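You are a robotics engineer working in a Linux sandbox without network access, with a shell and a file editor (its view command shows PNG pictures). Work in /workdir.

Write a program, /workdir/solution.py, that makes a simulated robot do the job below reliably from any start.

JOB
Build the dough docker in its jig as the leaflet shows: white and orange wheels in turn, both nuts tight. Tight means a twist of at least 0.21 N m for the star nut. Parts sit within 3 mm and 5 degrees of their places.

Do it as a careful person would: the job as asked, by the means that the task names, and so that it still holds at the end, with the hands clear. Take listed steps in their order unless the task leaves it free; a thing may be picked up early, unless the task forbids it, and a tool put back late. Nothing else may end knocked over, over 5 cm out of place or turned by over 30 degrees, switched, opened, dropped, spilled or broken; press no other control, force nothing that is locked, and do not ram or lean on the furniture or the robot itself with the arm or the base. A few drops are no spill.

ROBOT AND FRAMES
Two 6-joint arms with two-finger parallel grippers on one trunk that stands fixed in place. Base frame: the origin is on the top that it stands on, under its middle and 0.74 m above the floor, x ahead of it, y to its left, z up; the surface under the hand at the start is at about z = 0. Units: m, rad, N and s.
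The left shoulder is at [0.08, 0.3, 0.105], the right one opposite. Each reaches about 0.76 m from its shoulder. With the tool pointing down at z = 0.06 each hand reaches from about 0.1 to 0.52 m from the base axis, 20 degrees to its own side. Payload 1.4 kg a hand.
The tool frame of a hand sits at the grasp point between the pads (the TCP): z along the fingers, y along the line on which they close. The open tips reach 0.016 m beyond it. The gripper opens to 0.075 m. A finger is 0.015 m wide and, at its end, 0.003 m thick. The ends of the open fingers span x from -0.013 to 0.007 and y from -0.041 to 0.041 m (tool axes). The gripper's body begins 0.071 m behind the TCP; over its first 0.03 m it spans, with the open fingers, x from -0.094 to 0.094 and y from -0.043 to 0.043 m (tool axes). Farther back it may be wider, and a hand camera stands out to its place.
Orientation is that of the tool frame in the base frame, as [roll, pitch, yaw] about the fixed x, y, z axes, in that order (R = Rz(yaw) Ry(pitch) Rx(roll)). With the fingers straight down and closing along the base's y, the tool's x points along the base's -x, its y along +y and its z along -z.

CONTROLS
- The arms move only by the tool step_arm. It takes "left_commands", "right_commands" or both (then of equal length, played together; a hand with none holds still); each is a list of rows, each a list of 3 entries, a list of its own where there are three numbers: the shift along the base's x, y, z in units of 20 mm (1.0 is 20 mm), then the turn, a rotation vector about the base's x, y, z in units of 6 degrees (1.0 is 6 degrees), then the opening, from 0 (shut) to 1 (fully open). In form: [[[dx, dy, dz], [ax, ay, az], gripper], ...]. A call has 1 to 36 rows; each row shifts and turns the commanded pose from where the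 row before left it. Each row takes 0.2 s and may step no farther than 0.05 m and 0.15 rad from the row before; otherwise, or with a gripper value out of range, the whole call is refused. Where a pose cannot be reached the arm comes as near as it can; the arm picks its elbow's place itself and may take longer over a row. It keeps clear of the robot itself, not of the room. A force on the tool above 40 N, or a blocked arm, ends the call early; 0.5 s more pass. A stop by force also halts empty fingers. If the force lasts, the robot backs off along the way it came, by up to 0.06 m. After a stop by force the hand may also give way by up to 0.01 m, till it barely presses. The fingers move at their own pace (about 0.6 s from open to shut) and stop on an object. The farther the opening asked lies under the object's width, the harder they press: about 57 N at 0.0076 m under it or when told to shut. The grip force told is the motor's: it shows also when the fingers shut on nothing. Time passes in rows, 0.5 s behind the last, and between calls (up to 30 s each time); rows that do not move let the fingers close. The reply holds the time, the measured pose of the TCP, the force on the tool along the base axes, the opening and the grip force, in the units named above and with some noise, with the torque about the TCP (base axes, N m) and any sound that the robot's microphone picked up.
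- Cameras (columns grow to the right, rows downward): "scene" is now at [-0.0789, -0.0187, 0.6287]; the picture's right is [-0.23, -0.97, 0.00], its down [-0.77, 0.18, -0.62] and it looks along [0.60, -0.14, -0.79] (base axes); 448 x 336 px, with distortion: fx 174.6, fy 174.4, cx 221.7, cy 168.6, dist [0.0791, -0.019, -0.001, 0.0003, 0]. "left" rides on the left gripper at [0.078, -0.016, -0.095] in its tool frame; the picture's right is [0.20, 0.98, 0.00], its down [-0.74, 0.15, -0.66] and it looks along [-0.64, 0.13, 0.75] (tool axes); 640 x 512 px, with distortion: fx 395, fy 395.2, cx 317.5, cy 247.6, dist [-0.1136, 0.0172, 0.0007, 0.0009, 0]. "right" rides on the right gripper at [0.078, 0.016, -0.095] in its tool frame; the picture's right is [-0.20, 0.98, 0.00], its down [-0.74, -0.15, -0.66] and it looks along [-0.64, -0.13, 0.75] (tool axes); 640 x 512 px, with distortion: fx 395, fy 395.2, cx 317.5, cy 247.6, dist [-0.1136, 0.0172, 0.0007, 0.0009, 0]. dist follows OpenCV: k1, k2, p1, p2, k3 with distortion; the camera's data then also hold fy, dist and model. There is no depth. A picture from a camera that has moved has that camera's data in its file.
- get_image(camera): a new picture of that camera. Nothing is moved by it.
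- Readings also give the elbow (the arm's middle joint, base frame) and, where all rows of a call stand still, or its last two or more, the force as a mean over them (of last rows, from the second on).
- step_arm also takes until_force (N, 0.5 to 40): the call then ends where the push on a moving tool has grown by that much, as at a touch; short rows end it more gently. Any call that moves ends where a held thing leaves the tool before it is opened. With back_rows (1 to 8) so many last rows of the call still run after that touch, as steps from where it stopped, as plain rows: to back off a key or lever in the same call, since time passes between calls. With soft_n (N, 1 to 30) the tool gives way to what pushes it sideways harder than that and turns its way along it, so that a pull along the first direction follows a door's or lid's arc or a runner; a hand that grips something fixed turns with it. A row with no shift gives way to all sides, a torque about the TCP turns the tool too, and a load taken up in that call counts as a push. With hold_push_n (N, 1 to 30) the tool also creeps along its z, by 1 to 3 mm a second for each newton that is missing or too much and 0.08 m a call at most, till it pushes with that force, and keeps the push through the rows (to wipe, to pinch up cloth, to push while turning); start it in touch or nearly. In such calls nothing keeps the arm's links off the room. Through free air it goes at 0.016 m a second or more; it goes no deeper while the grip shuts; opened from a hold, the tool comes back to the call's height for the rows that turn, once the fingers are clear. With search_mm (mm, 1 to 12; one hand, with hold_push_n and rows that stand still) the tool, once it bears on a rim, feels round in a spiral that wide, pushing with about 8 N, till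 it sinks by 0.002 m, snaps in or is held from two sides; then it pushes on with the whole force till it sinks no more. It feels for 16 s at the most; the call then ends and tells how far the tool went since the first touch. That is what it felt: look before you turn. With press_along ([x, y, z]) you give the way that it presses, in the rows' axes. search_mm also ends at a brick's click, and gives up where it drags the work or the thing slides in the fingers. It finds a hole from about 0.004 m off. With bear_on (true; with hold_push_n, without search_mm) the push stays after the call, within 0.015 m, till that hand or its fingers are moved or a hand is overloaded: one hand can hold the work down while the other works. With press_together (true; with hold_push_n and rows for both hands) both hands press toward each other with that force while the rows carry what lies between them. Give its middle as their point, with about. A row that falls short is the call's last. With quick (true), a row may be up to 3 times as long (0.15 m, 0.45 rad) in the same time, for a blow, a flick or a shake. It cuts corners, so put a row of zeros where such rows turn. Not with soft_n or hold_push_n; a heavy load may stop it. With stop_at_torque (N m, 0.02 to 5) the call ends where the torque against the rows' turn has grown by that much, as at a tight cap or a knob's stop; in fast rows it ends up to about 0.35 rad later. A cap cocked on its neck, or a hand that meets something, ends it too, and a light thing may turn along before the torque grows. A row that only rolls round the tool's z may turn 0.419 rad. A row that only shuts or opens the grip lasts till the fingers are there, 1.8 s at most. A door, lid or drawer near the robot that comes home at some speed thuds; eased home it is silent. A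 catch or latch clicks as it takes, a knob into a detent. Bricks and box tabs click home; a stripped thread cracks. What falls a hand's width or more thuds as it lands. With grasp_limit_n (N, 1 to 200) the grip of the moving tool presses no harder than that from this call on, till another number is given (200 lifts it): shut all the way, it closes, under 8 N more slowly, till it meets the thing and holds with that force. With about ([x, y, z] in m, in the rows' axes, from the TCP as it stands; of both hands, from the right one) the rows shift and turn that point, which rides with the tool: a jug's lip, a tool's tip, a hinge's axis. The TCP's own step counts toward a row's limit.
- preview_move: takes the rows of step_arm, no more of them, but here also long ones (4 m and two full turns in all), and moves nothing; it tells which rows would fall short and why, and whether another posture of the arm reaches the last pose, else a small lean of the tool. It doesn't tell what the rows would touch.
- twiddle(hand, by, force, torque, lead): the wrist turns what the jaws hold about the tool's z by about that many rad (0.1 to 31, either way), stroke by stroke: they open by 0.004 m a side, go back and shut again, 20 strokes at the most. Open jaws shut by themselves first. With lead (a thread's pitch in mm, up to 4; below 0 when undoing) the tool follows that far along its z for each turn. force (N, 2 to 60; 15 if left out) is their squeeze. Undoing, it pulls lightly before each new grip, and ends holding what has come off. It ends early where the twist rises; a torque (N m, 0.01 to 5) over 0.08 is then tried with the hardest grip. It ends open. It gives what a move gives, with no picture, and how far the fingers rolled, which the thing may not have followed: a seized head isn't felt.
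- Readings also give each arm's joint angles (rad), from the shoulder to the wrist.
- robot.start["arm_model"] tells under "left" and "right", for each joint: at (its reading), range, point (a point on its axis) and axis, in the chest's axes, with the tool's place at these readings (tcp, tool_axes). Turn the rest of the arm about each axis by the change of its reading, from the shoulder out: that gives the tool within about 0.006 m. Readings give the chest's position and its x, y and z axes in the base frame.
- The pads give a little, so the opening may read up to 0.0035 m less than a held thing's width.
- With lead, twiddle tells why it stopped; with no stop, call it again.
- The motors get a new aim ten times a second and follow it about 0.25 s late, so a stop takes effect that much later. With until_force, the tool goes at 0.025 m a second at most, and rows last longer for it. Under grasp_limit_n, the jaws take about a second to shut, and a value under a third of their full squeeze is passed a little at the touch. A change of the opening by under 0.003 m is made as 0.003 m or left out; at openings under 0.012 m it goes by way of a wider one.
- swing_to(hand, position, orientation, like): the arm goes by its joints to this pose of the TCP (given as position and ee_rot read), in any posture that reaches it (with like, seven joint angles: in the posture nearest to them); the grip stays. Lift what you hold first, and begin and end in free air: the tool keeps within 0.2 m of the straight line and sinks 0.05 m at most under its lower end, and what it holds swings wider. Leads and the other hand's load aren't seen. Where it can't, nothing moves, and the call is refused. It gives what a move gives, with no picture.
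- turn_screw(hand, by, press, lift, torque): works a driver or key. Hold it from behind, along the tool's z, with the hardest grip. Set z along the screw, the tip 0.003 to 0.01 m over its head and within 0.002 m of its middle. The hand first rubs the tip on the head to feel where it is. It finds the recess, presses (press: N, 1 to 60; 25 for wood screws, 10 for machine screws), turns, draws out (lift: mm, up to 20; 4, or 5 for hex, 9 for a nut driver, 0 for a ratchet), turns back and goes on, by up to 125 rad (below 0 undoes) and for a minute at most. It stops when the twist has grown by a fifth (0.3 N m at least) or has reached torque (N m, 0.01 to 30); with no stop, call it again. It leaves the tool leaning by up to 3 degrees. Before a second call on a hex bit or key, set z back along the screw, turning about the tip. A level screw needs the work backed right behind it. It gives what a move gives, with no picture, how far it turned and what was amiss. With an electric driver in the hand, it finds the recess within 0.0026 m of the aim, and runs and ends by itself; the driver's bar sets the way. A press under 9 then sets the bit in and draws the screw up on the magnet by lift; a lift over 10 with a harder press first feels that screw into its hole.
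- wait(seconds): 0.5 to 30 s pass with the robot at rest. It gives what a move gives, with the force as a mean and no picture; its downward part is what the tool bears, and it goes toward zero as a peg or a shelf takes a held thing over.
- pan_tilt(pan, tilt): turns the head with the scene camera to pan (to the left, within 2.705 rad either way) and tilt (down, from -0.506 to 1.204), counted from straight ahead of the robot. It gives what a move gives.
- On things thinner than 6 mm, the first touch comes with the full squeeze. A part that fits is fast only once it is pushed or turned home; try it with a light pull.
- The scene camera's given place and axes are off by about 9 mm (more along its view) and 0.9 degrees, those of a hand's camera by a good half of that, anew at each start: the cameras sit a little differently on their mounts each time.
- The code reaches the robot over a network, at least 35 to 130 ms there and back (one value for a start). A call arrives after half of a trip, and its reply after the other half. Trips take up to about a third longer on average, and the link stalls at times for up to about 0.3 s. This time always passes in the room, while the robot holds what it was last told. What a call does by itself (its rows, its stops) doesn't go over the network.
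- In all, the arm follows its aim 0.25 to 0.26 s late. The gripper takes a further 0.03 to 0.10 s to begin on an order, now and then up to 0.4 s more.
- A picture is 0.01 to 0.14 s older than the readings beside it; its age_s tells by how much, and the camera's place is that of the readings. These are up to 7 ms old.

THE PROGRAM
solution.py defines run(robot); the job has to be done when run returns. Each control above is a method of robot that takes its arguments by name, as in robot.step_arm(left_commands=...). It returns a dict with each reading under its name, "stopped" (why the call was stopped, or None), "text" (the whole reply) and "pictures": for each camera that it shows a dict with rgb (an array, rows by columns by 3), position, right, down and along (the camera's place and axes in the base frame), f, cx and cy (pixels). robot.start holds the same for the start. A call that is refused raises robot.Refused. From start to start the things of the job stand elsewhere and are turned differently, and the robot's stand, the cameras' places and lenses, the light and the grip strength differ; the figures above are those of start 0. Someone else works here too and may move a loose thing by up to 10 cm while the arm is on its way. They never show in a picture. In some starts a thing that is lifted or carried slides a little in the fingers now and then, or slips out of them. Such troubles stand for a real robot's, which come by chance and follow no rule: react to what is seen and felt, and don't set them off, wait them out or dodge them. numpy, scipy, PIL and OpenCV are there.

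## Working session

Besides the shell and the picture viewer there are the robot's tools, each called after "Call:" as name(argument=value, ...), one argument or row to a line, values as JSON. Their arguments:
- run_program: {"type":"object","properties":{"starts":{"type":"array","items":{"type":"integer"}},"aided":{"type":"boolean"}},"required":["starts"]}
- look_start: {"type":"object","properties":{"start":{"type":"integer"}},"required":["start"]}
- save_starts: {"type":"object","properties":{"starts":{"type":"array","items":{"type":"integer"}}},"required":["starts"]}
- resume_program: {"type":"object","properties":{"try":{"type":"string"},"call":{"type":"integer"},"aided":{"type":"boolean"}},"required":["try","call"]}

Start 0 reads:
time_s: 0.0
left_position: [0.3977, 0.2928, 0.1158]
left_ee_rot: [-3.126, -0.004, -3.133]
left_contact_force: [-0.7, -0.3, -0.5]
left_moment: [-0.01, 0.01, 0.0]
left_width: 0.0751
left_finger_force: 0.1
left_joint angles: [0.01, 0.433, 0.0, 1.332, 1.381, 1.555, 0.019]
left_elbow: [0.191, 0.2989, 0.345]
right_position: [0.3884, -0.218, 0.1231]
right_ee_rot: [3.121, -0.014, -3.129]
right_contact_force: [-0.7, -0.4, -0.1]
right_moment: [0.03, 0.01, -0.01]
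right_width: 0.0751
right_finger_force: 0.0
right_joint angles: [0.209, 0.438, 0.0, 1.299, 1.414, 1.546, 0.197]
right_elbow: [0.189, -0.273, 0.3438]
chest position: [-0.0, 0.0, 0.1049]
chest axes: [[1.0, 0.0, 0.0], [0.0, 1.0, 0.0], [0.0, 0.0, 1.0]]
head pan, tilt: [-0.227, 0.904]
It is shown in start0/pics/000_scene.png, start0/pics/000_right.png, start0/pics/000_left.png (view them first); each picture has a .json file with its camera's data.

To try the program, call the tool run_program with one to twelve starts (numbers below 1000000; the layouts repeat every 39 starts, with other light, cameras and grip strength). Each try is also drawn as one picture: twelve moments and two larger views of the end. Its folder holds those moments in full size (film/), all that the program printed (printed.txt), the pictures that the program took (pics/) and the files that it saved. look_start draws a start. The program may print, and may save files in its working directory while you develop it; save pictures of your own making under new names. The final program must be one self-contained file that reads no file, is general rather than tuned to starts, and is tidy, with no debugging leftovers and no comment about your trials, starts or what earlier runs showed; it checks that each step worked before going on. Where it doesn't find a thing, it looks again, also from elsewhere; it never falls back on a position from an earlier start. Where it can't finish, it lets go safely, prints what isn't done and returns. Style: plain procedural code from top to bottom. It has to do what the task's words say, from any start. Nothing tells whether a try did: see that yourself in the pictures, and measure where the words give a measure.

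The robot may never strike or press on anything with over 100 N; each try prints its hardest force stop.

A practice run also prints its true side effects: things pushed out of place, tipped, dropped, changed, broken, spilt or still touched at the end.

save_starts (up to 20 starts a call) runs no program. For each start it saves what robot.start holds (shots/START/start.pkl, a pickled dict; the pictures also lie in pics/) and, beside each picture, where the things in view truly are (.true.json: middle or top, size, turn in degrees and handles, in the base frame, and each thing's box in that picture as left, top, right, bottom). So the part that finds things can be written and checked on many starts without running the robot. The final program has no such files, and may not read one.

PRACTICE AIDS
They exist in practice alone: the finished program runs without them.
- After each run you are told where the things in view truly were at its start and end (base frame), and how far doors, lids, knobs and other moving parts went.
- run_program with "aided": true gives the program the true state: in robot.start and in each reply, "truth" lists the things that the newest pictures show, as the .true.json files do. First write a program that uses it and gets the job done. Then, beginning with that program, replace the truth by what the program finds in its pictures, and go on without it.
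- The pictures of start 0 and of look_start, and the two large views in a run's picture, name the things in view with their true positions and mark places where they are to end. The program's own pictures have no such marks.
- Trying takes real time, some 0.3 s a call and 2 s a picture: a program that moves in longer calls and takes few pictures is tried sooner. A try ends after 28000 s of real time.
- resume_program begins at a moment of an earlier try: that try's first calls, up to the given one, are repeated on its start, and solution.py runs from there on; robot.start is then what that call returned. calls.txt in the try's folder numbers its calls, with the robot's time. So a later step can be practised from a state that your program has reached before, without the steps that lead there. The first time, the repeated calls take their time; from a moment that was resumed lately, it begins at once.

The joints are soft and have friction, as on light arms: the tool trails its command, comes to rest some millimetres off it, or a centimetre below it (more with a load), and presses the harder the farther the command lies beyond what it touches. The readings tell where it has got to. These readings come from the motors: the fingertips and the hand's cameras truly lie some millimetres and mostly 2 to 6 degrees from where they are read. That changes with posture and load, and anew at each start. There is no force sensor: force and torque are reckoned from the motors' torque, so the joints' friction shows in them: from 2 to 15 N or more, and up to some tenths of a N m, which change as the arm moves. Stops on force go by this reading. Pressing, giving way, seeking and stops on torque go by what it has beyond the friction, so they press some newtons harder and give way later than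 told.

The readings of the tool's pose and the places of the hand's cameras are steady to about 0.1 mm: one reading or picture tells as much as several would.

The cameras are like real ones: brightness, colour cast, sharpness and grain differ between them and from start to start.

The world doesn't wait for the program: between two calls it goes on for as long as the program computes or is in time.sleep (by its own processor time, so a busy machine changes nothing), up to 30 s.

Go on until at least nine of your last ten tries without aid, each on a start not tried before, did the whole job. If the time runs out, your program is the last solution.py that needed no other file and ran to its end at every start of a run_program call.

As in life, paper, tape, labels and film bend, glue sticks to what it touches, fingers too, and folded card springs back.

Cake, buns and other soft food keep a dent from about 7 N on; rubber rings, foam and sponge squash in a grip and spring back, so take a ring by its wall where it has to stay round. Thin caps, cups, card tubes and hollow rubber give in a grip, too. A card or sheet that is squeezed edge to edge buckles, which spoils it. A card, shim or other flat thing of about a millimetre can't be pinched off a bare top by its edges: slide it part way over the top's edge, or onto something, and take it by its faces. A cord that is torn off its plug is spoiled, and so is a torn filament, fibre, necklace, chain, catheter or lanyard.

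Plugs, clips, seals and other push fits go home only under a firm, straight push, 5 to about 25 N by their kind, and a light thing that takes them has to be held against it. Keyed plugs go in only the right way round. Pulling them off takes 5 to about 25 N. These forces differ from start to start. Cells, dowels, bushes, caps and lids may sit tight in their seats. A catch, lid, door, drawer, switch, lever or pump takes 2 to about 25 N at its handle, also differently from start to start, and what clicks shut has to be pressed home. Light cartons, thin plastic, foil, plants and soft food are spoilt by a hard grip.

```bash
cd /workdir; ls -laR . | head -50; cat start0/pics/*.json; nproc; free -g; python3 -c "import cv2, numpy, scipy; print(cv2.__version__, numpy.__version__, scipy.__version__)"; pip list 2>/dev/null
```

```text
.:
total 16
drwxr-xr-x  4 agent agent 4096 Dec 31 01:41 .
drwxr-xr-x 22 root  root  4096 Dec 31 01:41 ..
drwxr-xr-x  2 agent agent 4096 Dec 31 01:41 pics
drwxr-xr-x  3 agent agent 4096 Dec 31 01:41 start0

./pics:
total 8
drwxr-xr-x 2 agent agent 4096 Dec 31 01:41 .
drwxr-xr-x 4 agent agent 4096 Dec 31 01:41 ..

./start0:
total 12
drwxr-xr-x 3 agent agent 4096 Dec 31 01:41 .
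drwxr-xr-x 4 agent agent 4096 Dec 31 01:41 ..
drwxr-xr-x 2 agent agent 4096 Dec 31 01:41 pics

./start0/pics:
total 1096
drwxr-xr-x 2 agent agent   4096 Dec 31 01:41 .
drwxr-xr-x 3 agent agent   4096 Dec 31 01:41 ..
-rw-r--r-- 1 agent agent    276 Jan  1  1970 000_left.json
-rw-r--r-- 1 agent agent 395044 Jan  1  1970 000_left.png
-rw-r--r-- 1 agent agent    277 Jan  1  1970 000_right.json
-rw-r--r-- 1 agent agent 482648 Jan  1  1970 000_right.png
-rw-r--r-- 1 agent agent    277 Jan  1  1970 000_scene.json
-rw-r--r-- 1 agent agent 220662 Jan  1  1970 000_scene.png
{"position": [0.3203, 0.2775, 0.211], "right": [-0.2116, 0.9772, -0.0143], "down": [0.7393, 0.1697, 0.6516], "along": [0.6392, 0.1273, -0.7584], "f": 395.0, "cx": 317.5, "cy": 247.6, "fy": 395.2, "dist": [-0.1136, 0.0172, 0.0007, 0.0009, 0], "model": "radial", "age_s": 0.048}{"position": [0.3114, -0.2041, 0.2199], "right": [0.192, 0.9812, 0.0199], "down": [0.7486, -0.1596, 0.6435], "along": [0.6345, -0.1087, -0.7652], "f": 395.0, "cx": 317.5, "cy": 247.6, "fy": 395.2, "dist": [-0.1136, 0.0172, 0.0007, 0.0009, 0], "model": "radial", "age_s": 0.049}{"position": [-0.0789, -0.0187, 0.6287], "right": [-0.2251, -0.9743, 0.0], "down": [-0.7658, 0.1769, -0.6183], "along": [0.6024, -0.1391, -0.786], "f": 174.6, "cx": 221.7, "cy": 168.6, "fy": 174.4, "dist": [0.0791, -0.019, -0.001, 0.0003, 0], "model": "radial", "age_s": 0.043}2
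               total        used        free      shared  buff/cache   available
Mem:               3           0           3           0           0           3
Swap:              0           0           0
4.12.0 2.3.5 1.16.1
```

View /workdir/start0/pics/000_scene.png

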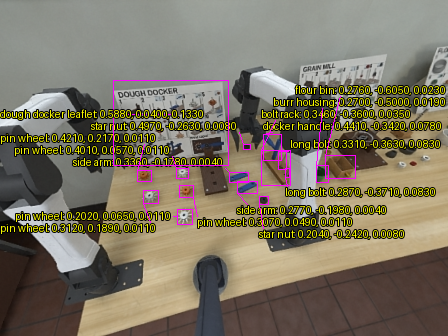

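View /workdir/start0/pics/000_right.png

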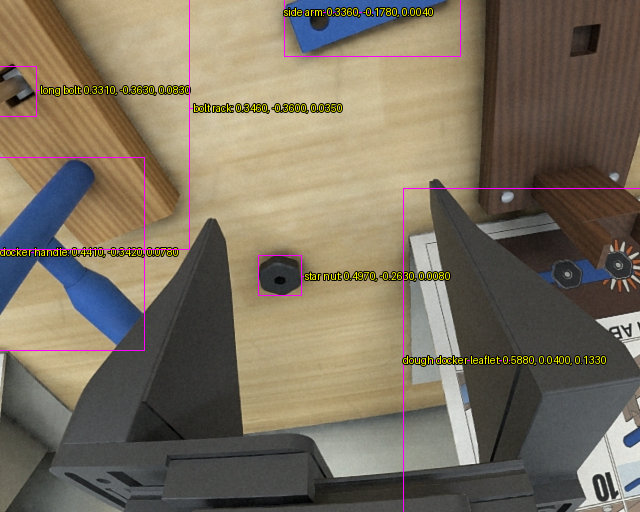

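View /workdir/start0/pics/000_left.png

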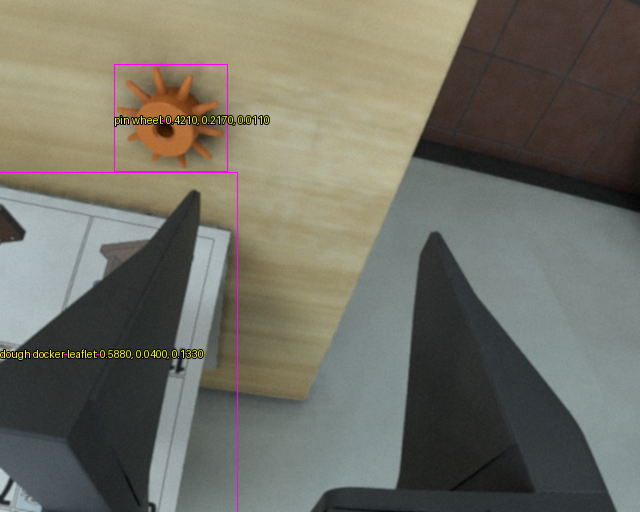

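Call:
save_starts(
  starts=[0,1,2,3,4,5,6,7,8,9,10,11,12,13,14,15,16,17,18,19],
)

```text
shots/0: start.pkl, pics/000_scene.true.json, pics/000_right.true.json, pics/000_left.true.json
shots/1: start.pkl, pics/000_scene.true.json, pics/000_right.true.json, pics/000_left.true.json
shots/2: start.pkl, pics/000_scene.true.json, pics/000_right.true.json, pics/000_left.true.json
shots/3: start.pkl, pics/000_scene.true.json, pics/000_right.true.json, pics/000_left.true.json
shots/4: start.pkl, pics/000_scene.true.json, pics/000_right.true.json, pics/000_left.true.json
shots/5: start.pkl, pics/000_scene.true.json, pics/000_right.true.json, pics/000_left.true.json
shots/6: start.pkl, pics/000_scene.true.json, pics/000_right.true.json, pics/000_left.true.json
shots/7: start.pkl, pics/000_scene.true.json, pics/000_right.true.json, pics/000_left.true.json
shots/8: start.pkl, pics/000_scene.true.json, pics/000_right.true.json, pics/000_left.true.json
shots/9: start.pkl, pics/000_scene.true.json, pics/000_right.true.json, pics/000_left.true.json
shots/10: start.pkl, pics/000_scene.true.json, pics/000_right.true.json, pics/000_left.true.json
shots/11: start.pkl, pics/000_scene.true.json, pics/000_right.true.json, pics/000_left.true.json
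shots/12: start.pkl, pics/000_scene.true.json, pics/000_right.true.json, pics/000_left.true.json
shots/13: start.pkl, pics/000_scene.true.json, pics/000_right.true.json, pics/000_left.true.json
shots/14: start.pkl, pics/000_scene.true.json, pics/000_right.true.json, pics/000_left.true.json
shots/15: start.pkl, pics/000_scene.true.json, pics/000_right.true.json, pics/000_left.true.json
shots/16: start.pkl, pics/000_scene.true.json, pics/000_right.true.json, pics/000_left.true.json
shots/17: start.pkl, pics/000_scene.true.json, pics/000_right.true.json, pics/000_left.true.json
shots/18: start.pkl, pics/000_scene.true.json, pics/000_right.true.json, pics/000_left.true.json
shots/19: start.pkl, pics/000_scene.true.json, pics/000_right.true.json, pics/000_left.true.json
```

Call:
look_start(
  start=1,
)

```text
time_s: 0.0
left_position: [0.3984, 0.2912, 0.1194]
left_ee_rot: [-3.119, -0.002, -3.133]
left_contact_force: [-0.7, -1.0, 0.2]
left_moment: [-0.01, -0.01, -0.02]
left_width: 0.0749
left_finger_force: 0.0
left_joint angles: [0.012, 0.433, 0.0, 1.318, 1.391, 1.548, 0.021]
left_elbow: [0.1911, 0.298, 0.3451]
right_position: [0.3896, -0.2188, 0.1258]
right_ee_rot: [3.124, 0.002, -3.129]
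right_contact_force: [-0.7, -0.7, -0.3]
right_moment: [0.03, -0.01, 0.02]
right_width: 0.0749
right_finger_force: 0.0
right_joint angles: [0.208, 0.428, 0.0, 1.299, 1.408, 1.555, 0.197]
right_elbow: [0.187, -0.2727, 0.345]
chest position: [0.0, -0.0002, 0.1049]
chest axes: [[1.0, 0.0, 0.0], [0.0, 1.0, 0.0], [0.0, 0.0, 1.0]]
pictures: runs/002_start1/pics/000_scene.png, runs/002_start1/pics/000_right.png, runs/002_start1/pics/000_left.png
```

```bash
cd /workdir; ls -R shots/0 runs; cat shots/0/pics/000_scene.true.json; echo; python3 -c "
import pickle
d=pickle.load(open('shots/0/start.pkl','rb'))
for k,v in d.items():
    if k=='pictures':
        for c,p in v.items(): print(c,{a:(b if a!='rgb' else b.shape) for a,b in p.items()})
    else: print(k,':',v)
"
```

```text
runs:
002_start1

runs/002_start1:
pics

runs/002_start1/pics:
000_left.json
000_left.png
000_right.json
000_right.png
000_scene.json
000_scene.png

shots/0:
pics
start.pkl

shots/0/pics:
000_left.json
000_left.png
000_left.true.json
000_right.json
000_right.png
000_right.true.json
000_scene.json
000_scene.png
000_scene.true.json
{"time_s": 0.0, "things": [{"name": "long bolt", "centre": [0.287, -0.371, 0.083], "size": [0.014, 0.014, 0.15], "yaw": -80.0, "tilt": 0, "foot_top_z": [0.008, 0.158], "box": [285, 168, 289, 177]}, {"name": "side arm", "centre": [0.336, -0.178, 0.004], "size": [0.082, 0.024, 0.008], "yaw": -81.0, "tilt": 0, "foot_top_z": [0.0, 0.008], "box": [229, 172, 248, 182]}, {"name": "long bolt", "centre": [0.331, -0.363, 0.083], "size": [0.014, 0.014, 0.15], "yaw": -80.0, "tilt": 0, "foot_top_z": [0.008, 0.158], "box": [278, 151, 286, 169]}, {"name": "side arm", "centre": [0.277, -0.198, 0.004], "size": [0.082, 0.024, 0.008], "yaw": 106.0, "tilt": 0, "foot_top_z": [0.0, 0.008], "box": [237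, 181, 257, 193]}, {"name": "pin wheel", "centre": [0.202, 0.065, 0.011], "size": [0.057, 0.055, 0.022], "yaw": 21.0, "tilt": 0, "foot_top_z": [0.0, 0.022], "box": [177, 209, 192, 224]}, {"name": "pin wheel", "centre": [0.307, 0.049, 0.011], "size": [0.057, 0.055, 0.022], "yaw": 106.0, "tilt": 0, "foot_top_z": [0.0, 0.022], "box": [179, 185, 193, 197]}, {"name": "pin wheel", "centre": [0.401, 0.057, 0.011], "size": [0.057, 0.055, 0.022], "yaw": -79.0, "tilt": 0, "foot_top_z": [0.0, 0.022], "box": [176, 168, 188, 178]}, {"name": "pin wheel", "centre": [0.421, 0.217, 0.011], "size": [0.057, 0.055, 0.022], "yaw": -129.0, "tilt": 0, "foot_top_z": [0.0, 0.022], "box": [137, 170, 151, 181]}, {"name": "pin wheel", "centre": [0.312, 0.189, 0.011], "size": [0.057, 0.055, 0.022], "yaw": 168.0, "tilt": 0, "foot_top_z": [0.0, 0.022], "box": [143, 190, 158, 203]}, {"name": "docker handle", "centre": [0.441, -0.342, 0.078], "size": [0.022, 0.13, 0.112], "yaw": -80.0, "tilt": 2, "foot_top_z": [0.021, 0.136], "box": [263, 134, 281, 160]}, {"name": "star nut", "centre": [0.204, -0.242, 0.008], "size": [0.032, 0.032, 0.016], "yaw": -34.0, "tilt": 0, "foot_top_z": [0.0, 0.016], "box": [259, 196, 268, 204]}, {"name": "star nut", "centre": [0.497, -0.263, 0.008], "size": [0.032, 0.032, 0.016], "yaw": 146.0, "tilt": 0, "foot_top_z": [0.0, 0.016], "box": [243, 144, 250, 149]}, {"name": "bolt rack", "centre": [0.346, -0.36, 0.035], "size": [0.068, 0.17, 0.07], "yaw": -80.0, "tilt": 0, "foot_top_z": [0.0, 0.07], "box": [261, 150, 290, 185]}, {"name": "dough docker leaflet", "centre": [0.588, 0.04, 0.133], "size": [0.42, 0.193, 0.265], "yaw": -91.0, "tilt": 0, "foot_top_z": [0.0, 0.265], "box": [113, 80, 228, 165]}, {"name": "burr housing", "centre": [0.27, -0.5, 0.019], "size": [0.06, 0.06, 0.038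], "yaw": -90.0, "tilt": 0, "foot_top_z": [0.0, 0.038], "box": [316, 165, 328, 182]}, {"name": "flour bin", "centre": [0.276, -0.605, 0.023], "size": [0.06, 0.1, 0.046], "yaw": -90.0, "tilt": 0, "foot_top_z": [0.0, 0.046], "box": [325, 155, 355, 178]}]}
stopped : None
text : time_s: 0.0
left_position: [0.3977, 0.2928, 0.1158]
left_ee_rot: [-3.126, -0.004, -3.133]
left_contact_force: [-0.7, -0.3, -0.5]
left_moment: [-0.01, 0.01, 0.0]
left_width: 0.0751
left_finger_force: 0.1
left_joint angles: [0.01, 0.433, 0.0, 1.332, 1.381, 1.555, 0.019]
left_elbow: [0.191, 0.2989, 0.345]
right_position: [0.3884, -0.218, 0.1231]
right_ee_rot: [3.121, -0.014, -3.129]
right_contact_force: [-0.7, -0.4, -0.1]
right_moment: [0.03, 0.01, -0.01]
right_width: 0.0751
right_finger_force: 0.0
right_joint angles: [0.209, 0.438, 0.0, 1.299, 1.414, 1.546, 0.197]
right_elbow: [0.189, -0.273, 0.3438]
chest position: [-0.0, 0.0, 0.1049]
chest axes: [[1.0, 0.0, 0.0], [0.0, 1.0, 0.0], [0.0, 0.0, 1.0]]
head pan, tilt: [-0.227, 0.904]
time_s : 0.0
left_position : [0.3977, 0.2928, 0.1158]
left_ee_rot : [-3.126, -0.004, -3.133]
left_contact_force : [-0.7, -0.3, -0.5]
left_moment : [-0.01, 0.01, 0.0]
left_width : 0.0751
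left_finger_force : 0.1
left_joint angles : [0.01, 0.433, 0.0, 1.332, 1.381, 1.555, 0.019]
left_elbow : [0.191, 0.2989, 0.345]
right_position : [0.3884, -0.218, 0.1231]
right_ee_rot : [3.121, -0.014, -3.129]
right_contact_force : [-0.7, -0.4, -0.1]
right_moment : [0.03, 0.01, -0.01]
right_width : 0.0751
right_finger_force : 0.0
right_joint angles : [0.209, 0.438, 0.0, 1.299, 1.414, 1.546, 0.197]
right_elbow : [0.189, -0.273, 0.3438]
chest position : [-0.0, 0.0, 0.1049]
chest axes : [[1.0, 0.0, 0.0], [0.0, 1.0, 0.0], [0.0, 0.0, 1.0]]
head pan, tilt : [-0.227, 0.904]
scene {'position': array([-0.0789, -0.0187,  0.6287]), 'right': array([-0.2251, -0.9743,  0.    ]), 'down': array([-0.7658,  0.1769, -0.6183]), 'along': array([ 0.6024, -0.1391, -0.786 ]), 'f': 174.6, 'cx': 221.7, 'cy': 168.6, 'fy': 174.4, 'dist': array([ 0.0791, -0.019 , -0.001 ,  0.0003,  0.    ]), 'model': 'radial', 'age_s': 0.043, 'rgb': (336, 448, 3)}
right {'position': array([ 0.3114, -0.2041,  0.2199]), 'right': array([0.192 , 0.9812, 0.0199]), 'down': array([ 0.7486, -0.1596,  0.6435]), 'along': array([ 0.6345, -0.1087, -0.7652]), 'f': 395.0, 'cx': 317.5, 'cy': 247.6, 'fy': 395.2, 'dist': array([-0.1136,  0.0172,  0.0007,  0.0009,  0.    ]), 'model': 'radial', 'age_s': 0.049, 'rgb': (512, 640, 3)}
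left {'position': array([0.3203, 0.2775, 0.211 ]), 'right': array([-0.2116,  0.9772, -0.0143]), 'down': array([0.7393, 0.1697, 0.6516]), 'along': array([ 0.6392,  0.1273, -0.7584]), 'f': 395.0, 'cx': 317.5, 'cy': 247.6, 'fy': 395.2, 'dist': array([-0.1136,  0.0172,  0.0007,  0.0009,  0.    ]), 'model': 'radial', 'age_s': 0.048, 'rgb': (512, 640, 3)}
arm_model : {'left': {'at': [0.011, 0.43284, 0.0, 1.33238, 1.37968, 1.55422, 0.0199], 'range': [[-2.58309, 3.01942], [-1.53589, 2.05949], [0.0, 0.0], [0.03491, 3.05433], [-1.53589, 1.53589], [0.03491, 3.10669], [-2.05949, 2.05949]], 'point': [[0.06, 0.3, -0.0409], [0.08, 0.2998, 0.0], [0.08, 0.2998, 0.0], [0.1907, 0.2985, 0.2397], [0.4427, 0.2958, 0.2512], [0.4819, 0.2954, 0.1771], [0.4423, 0.2952, 0.1419]], 'axis': [[0.0, 0.0, -1.0], [0.0109, 0.9999, 0.0], [0.0, 0.0, 0.0], [0.0109, 0.9999, 0.0], [0.0109, 0.9999, 0.0], [0.9999, -0.0109, -0.0033], [0.0035, 0.0165, 0.9999]], 'slides': [False, False, False, False, False, False, False], 'tcp': [0.3979, 0.2927, 0.0111], 'tool_axes': [[-1.0, -0.0089, 0.0037], [-0.009, 0.9998, -0.0165], [-0.0035, -0.0165, -0.9999]]}, 'right': {'at': [0.20857, 0.4386, 0.0, 1.29818, 1.41372, 1.54689, 0.19722], 'range': [[-2.58309, 3.01942], [-1.53589, 2.05949], [0.0, 0.0], [0.03491, 3.05433], [-1.53589, 1.53589], [0.03491, 3.10669], [-2.05949, 2.05949]], 'point': [[0.06, -0.3, -0.0409], [0.0796, -0.2958, 0.0], [0.0796, -0.2958, 0.0], [0.1892, -0.2726, 0.2391], [0.4353, -0.2205, 0.2578], [0.4733, -0.2125, 0.1834], [0.4342, -0.2199, 0.1485]], 'axis': [[0.0, 0.0, 1.0], [-0.2071, 0.9783, 0.0], [0.0, 0.0, 0.0], [-0.2071, 0.9783, 0.0], [-0.2071, 0.9783, 0.0], [-0.9783, -0.2071, 0.0088], [-0.0136, 0.0215, -0.9997]], 'slides': [False, False, False, False, False, False, False], 'tcp': [0.3884, -0.2176, 0.0181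], 'tool_axes': [[-0.9998, -0.0114, 0.0133], [-0.0111, 0.9997, 0.0217], [-0.0136, 0.0215, -0.9997]]}}
```

View /workdir/runs/002_start1/pics/000_scene.png

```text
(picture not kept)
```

```bash
cd /workdir; mkdir -p dev; cat > dev/ov.py <<'E'
import pickle, json, numpy as np, cv2
ims=[]
for s in range(20):
    d=pickle.load(open(f'shots/{s}/start.pkl','rb'))
    p=d['pictures']['scene']
    print(s,p['rgb'].shape,p['position'],p['along'],p['f'],p['dist'],d.get('head pan, tilt'), d['left_position'],d['right_position'],[ (d['pictures'][c]['f'],d['pictures'][c]['rgb'].shape) for c in ('left','right')])
    im=cv2.resize(p['rgb'],(448,336)); cv2.putText(im,str(s),(5,20),0,0.7,(255,255,0),2); ims.append(im)
for k in range(2):
    a=ims[k*10:k*10+10]+[np.zeros_like(ims[0])]*2
    cv2.imwrite(f'dev/ov{k}.png',np.vstack([np.hstack(a[i*4:i*4+4]) for i in range(3)])[:,:,::-1])
E
python3 dev/ov.py
```

```text
0 (336, 448, 3) [-0.0789 -0.0187  0.6287] [ 0.6024 -0.1391 -0.786 ] 174.6 [ 0.0791 -0.019  -0.001   0.0003  0.    ] [-0.227, 0.904] [0.3977, 0.2928, 0.1158] [0.3884, -0.218, 0.1231] [(395.0, (512, 640, 3)), (395.0, (512, 640, 3))]
1 (336, 448, 3) [-0.0862  0.4836  0.8844] [ 0.3729 -0.5291 -0.7622] 401.6 [ 0.0791 -0.019  -0.001   0.0003  0.    ] None [0.3984, 0.2912, 0.1194] [0.3896, -0.2188, 0.1258] [(395.0, (512, 640, 3)), (395.0, (512, 640, 3))]
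2 (336, 448, 3) [-0.054  -0.459   0.8514] [ 0.3144  0.7329 -0.6033] 440.3 [ 0.0791 -0.019  -0.001   0.0003  0.    ] None [0.1874, 0.6283, 0.109] [0.4004, -0.2921, 0.1227] [(395.0, (512, 640, 3)), (395.0, (512, 640, 3))]
3 (336, 448, 3) [0.0831 0.0593 1.0044] [ 0.245  -0.0874 -0.9656] 407.5 [ 0.0791 -0.019  -0.001   0.0003  0.    ] None [0.4003, 0.2921, 0.115] [0.3989, -0.292, 0.1226] [(395.0, (512, 640, 3)), (395.0, (512, 640, 3))]
4 (336, 448, 3) [-0.0486 -0.4031  0.9481] [ 0.3211  0.6494 -0.6893] 440.3 [ 0.0791 -0.019  -0.001   0.0003  0.    ] None [0.1881, 0.6284, 0.1094] [0.3997, -0.2923, 0.1228] [(395.0, (512, 640, 3)), (395.0, (512, 640, 3))]
5 (336, 448, 3) [-0.2715 -0.343   1.279 ] [ 0.415   0.4167 -0.8088] 440.3 [ 0.0791 -0.019  -0.001   0.0003  0.    ] None [0.3988, 0.2929, 0.1157] [0.3997, -0.2925, 0.1227] [(395.0, (512, 640, 3)), (395.0, (512, 640, 3))]
6 (336, 448, 3) [-0.1918 -0.4878  0.723 ] [ 0.4571  0.7265 -0.513 ] 440.3 [ 0.0791 -0.019  -0.001   0.0003  0.    ] None [0.4004, 0.2927, 0.113] [0.4001, -0.293, 0.1222] [(395.0, (512, 640, 3)), (395.0, (512, 640, 3))]
7 (336, 448, 3) [-0.2645 -0.3748  0.8199] [ 0.5359  0.6036 -0.5903] 440.3 [ 0.0791 -0.019  -0.001   0.0003  0.    ] None [0.1881, 0.6301, 0.1092] [0.3987, -0.2927, 0.1237] [(395.0, (512, 640, 3)), (395.0, (512, 640, 3))]
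8 (336, 448, 3) [-0.112   0.4799  1.4091] [ 0.2757 -0.159  -0.948 ] 440.3 [ 0.0791 -0.019  -0.001   0.0003  0.    ] None [0.4, 0.2922, 0.1158] [0.399, -0.2928, 0.1226] [(395.0, (512, 640, 3)), (395.0, (512, 640, 3))]
9 (336, 448, 3) [0.0643 0.3527 1.1521] [ 0.2141 -0.0649 -0.9746] 375.3 [ 0.0791 -0.019  -0.001   0.0003  0.    ] None [0.3992, 0.2924, 0.1162] [0.3999, -0.292, 0.1228] [(395.0, (512, 640, 3)), (395.0, (512, 640, 3))]
10 (336, 448, 3) [-0.1347  0.315   0.8747] [ 0.4345 -0.4646 -0.7716] 346.9 [ 0.0791 -0.019  -0.001   0.0003  0.    ] None [0.3991, 0.2916, 0.1183] [0.3901, -0.2186, 0.1238] [(395.0, (512, 640, 3)), (395.0, (512, 640, 3))]
11 (336, 448, 3) [-0.3734  0.6101  0.974 ] [ 0.5205 -0.5348 -0.6656] 440.3 [ 0.0791 -0.019  -0.001   0.0003  0.    ] None [0.3998, 0.293, 0.1159] [0.3992, -0.2925, 0.1225] [(395.0, (512, 640, 3)), (395.0, (512, 640, 3))]
12 (336, 448, 3) [-0.2484  0.8362  1.2592] [ 0.3596 -0.4196 -0.8334] 440.3 [ 0.0791 -0.019  -0.001   0.0003  0.    ] None [0.3981, 0.2923, 0.1056] [0.4006, -0.2929, 0.1224] [(395.0, (512, 640, 3)), (395.0, (512, 640, 3))]
13 (336, 448, 3) [-0.2872 -0.6472  1.0758] [ 0.383   0.6801 -0.6251] 440.3 [ 0.0791 -0.019  -0.001   0.0003  0.    ] None [0.1884, 0.6272, 0.1111] [0.4003, -0.293, 0.1228] [(395.0, (512, 640, 3)), (395.0, (512, 640, 3))]
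14 (336, 448, 3) [-0.2268 -0.6952  1.0538] [ 0.4376  0.6199 -0.6514] 440.3 [ 0.0791 -0.019  -0.001   0.0003  0.    ] None [0.1881, 0.6288, 0.1041] [0.3988, -0.2927, 0.1226] [(395.0, (512, 640, 3)), (395.0, (512, 640, 3))]
15 (336, 448, 3) [-0.1506 -0.3243  0.9076] [ 0.3919  0.6025 -0.6953] 440.3 [ 0.0791 -0.019  -0.001   0.0003  0.    ] None [0.1884, 0.6297, 0.1088] [0.3985, -0.2929, 0.123] [(395.0, (512, 640, 3)), (395.0, (512, 640, 3))]
16 (336, 448, 3) [-0.0091  0.5382  0.7735] [ 0.3389 -0.6518 -0.6784] 409.8 [ 0.0791 -0.019  -0.001   0.0003  0.    ] None [0.3979, 0.2914, 0.1151] [0.3999, -0.2916, 0.1219] [(395.0, (512, 640, 3)), (395.0, (512, 640, 3))]
17 (336, 448, 3) [ 0.02   -0.5089  0.7877] [ 0.3033  0.6723 -0.6752] 364.5 [ 0.0791 -0.019  -0.001   0.0003  0.    ] None [0.1881, 0.6292, 0.1084] [0.3998, -0.2936, 0.1225] [(395.0, (512, 640, 3)), (395.0, (512, 640, 3))]
18 (336, 448, 3) [-0.085  -0.5124  0.8931] [ 0.3763  0.5693 -0.7309] 440.3 [ 0.0791 -0.019  -0.001   0.0003  0.    ] None [0.3987, 0.2922, 0.1155] [0.3996, -0.2923, 0.1225] [(395.0, (512, 640, 3)), (395.0, (512, 640, 3))]
19 (336, 448, 3) [-0.2678  0.626   1.207 ] [ 0.3927 -0.5008 -0.7714] 440.3 [ 0.0791 -0.019  -0.001   0.0003  0.    ] None [0.401, 0.2929, 0.1175] [0.3993, -0.2919, 0.1239] [(395.0, (512, 640, 3)), (395.0, (512, 640, 3))]
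```

View /workdir/dev/ov0.png

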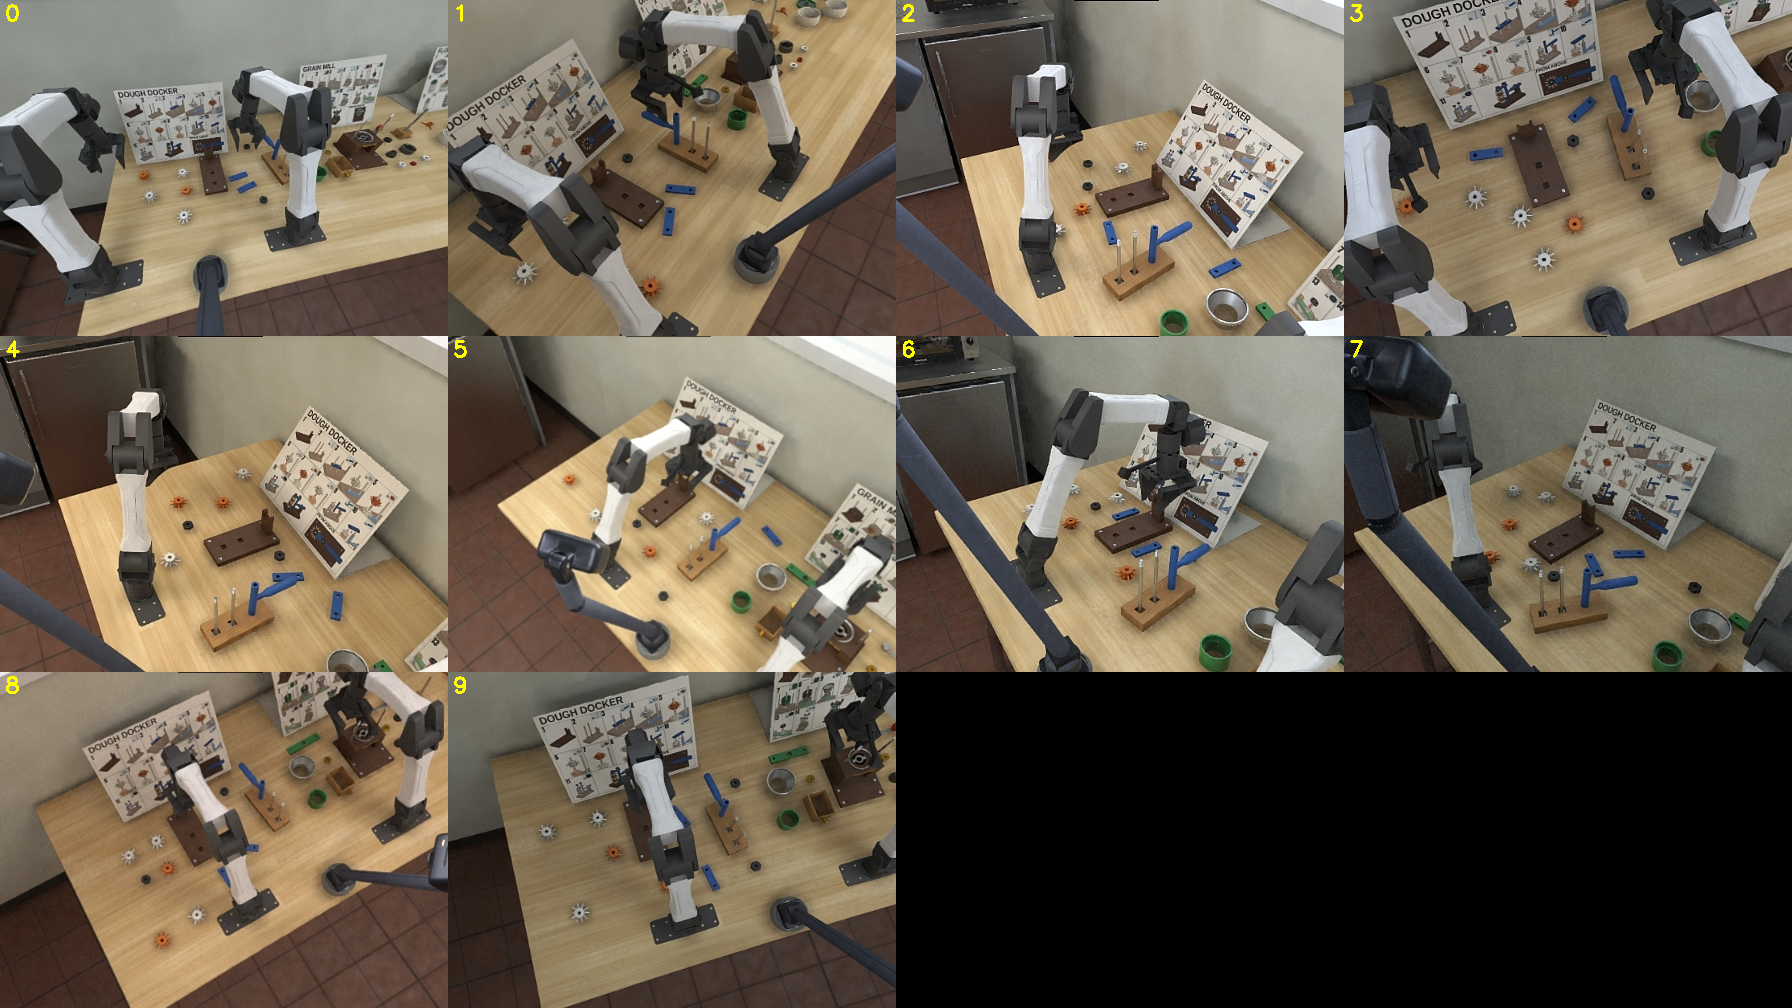

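View /workdir/dev/ov1.png

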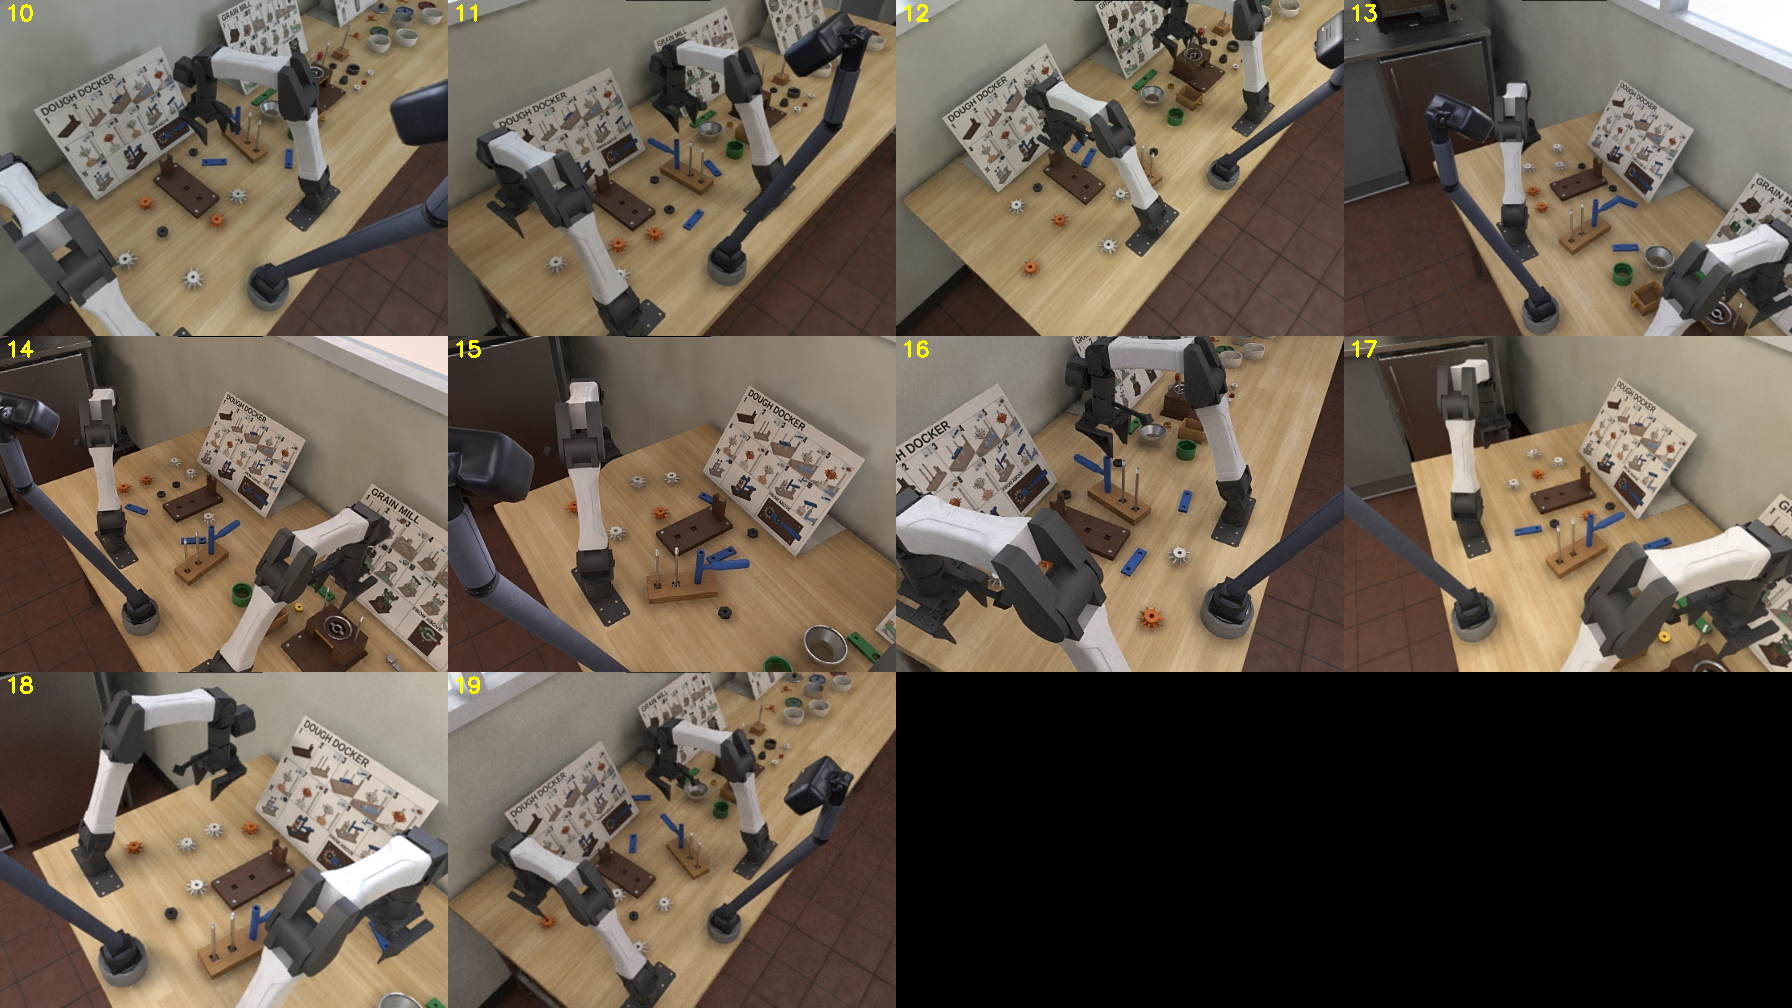

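Call:
save_starts(
  starts=[20,21,22,23,24,25,26,27,28,29,30,31,32,33,34,35,36,37,38,39],
)

```text
shots/20: start.pkl, pics/000_scene.true.json, pics/000_right.true.json, pics/000_left.true.json
shots/21: start.pkl, pics/000_scene.true.json, pics/000_right.true.json, pics/000_left.true.json
shots/22: start.pkl, pics/000_scene.true.json, pics/000_right.true.json, pics/000_left.true.json
shots/23: start.pkl, pics/000_scene.true.json, pics/000_right.true.json, pics/000_left.true.json
shots/24: start.pkl, pics/000_scene.true.json, pics/000_right.true.json, pics/000_left.true.json
shots/25: start.pkl, pics/000_scene.true.json, pics/000_right.true.json, pics/000_left.true.json
shots/26: start.pkl, pics/000_scene.true.json, pics/000_right.true.json, pics/000_left.true.json
shots/27: start.pkl, pics/000_scene.true.json, pics/000_right.true.json, pics/000_left.true.json
shots/28: start.pkl, pics/000_scene.true.json, pics/000_right.true.json, pics/000_left.true.json
shots/29: start.pkl, pics/000_scene.true.json, pics/000_right.true.json, pics/000_left.true.json
shots/30: start.pkl, pics/000_scene.true.json, pics/000_right.true.json, pics/000_left.true.json
shots/31: start.pkl, pics/000_scene.true.json, pics/000_right.true.json, pics/000_left.true.json
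shots/32: start.pkl, pics/000_scene.true.json, pics/000_right.true.json, pics/000_left.true.json
shots/33: start.pkl, pics/000_scene.true.json, pics/000_right.true.json, pics/000_left.true.json
shots/34: start.pkl, pics/000_scene.true.json, pics/000_right.true.json, pics/000_left.true.json
shots/35: start.pkl, pics/000_scene.true.json, pics/000_right.true.json, pics/000_left.true.json
shots/36: start.pkl, pics/000_scene.true.json, pics/000_right.true.json, pics/000_left.true.json
shots/37: start.pkl, pics/000_scene.true.json, pics/000_right.true.json, pics/000_left.true.json
shots/38: start.pkl, pics/000_scene.true.json, pics/000_right.true.json, pics/000_left.true.json
shots/39: start.pkl, pics/000_scene.true.json, pics/000_right.true.json, pics/000_left.true.json
```

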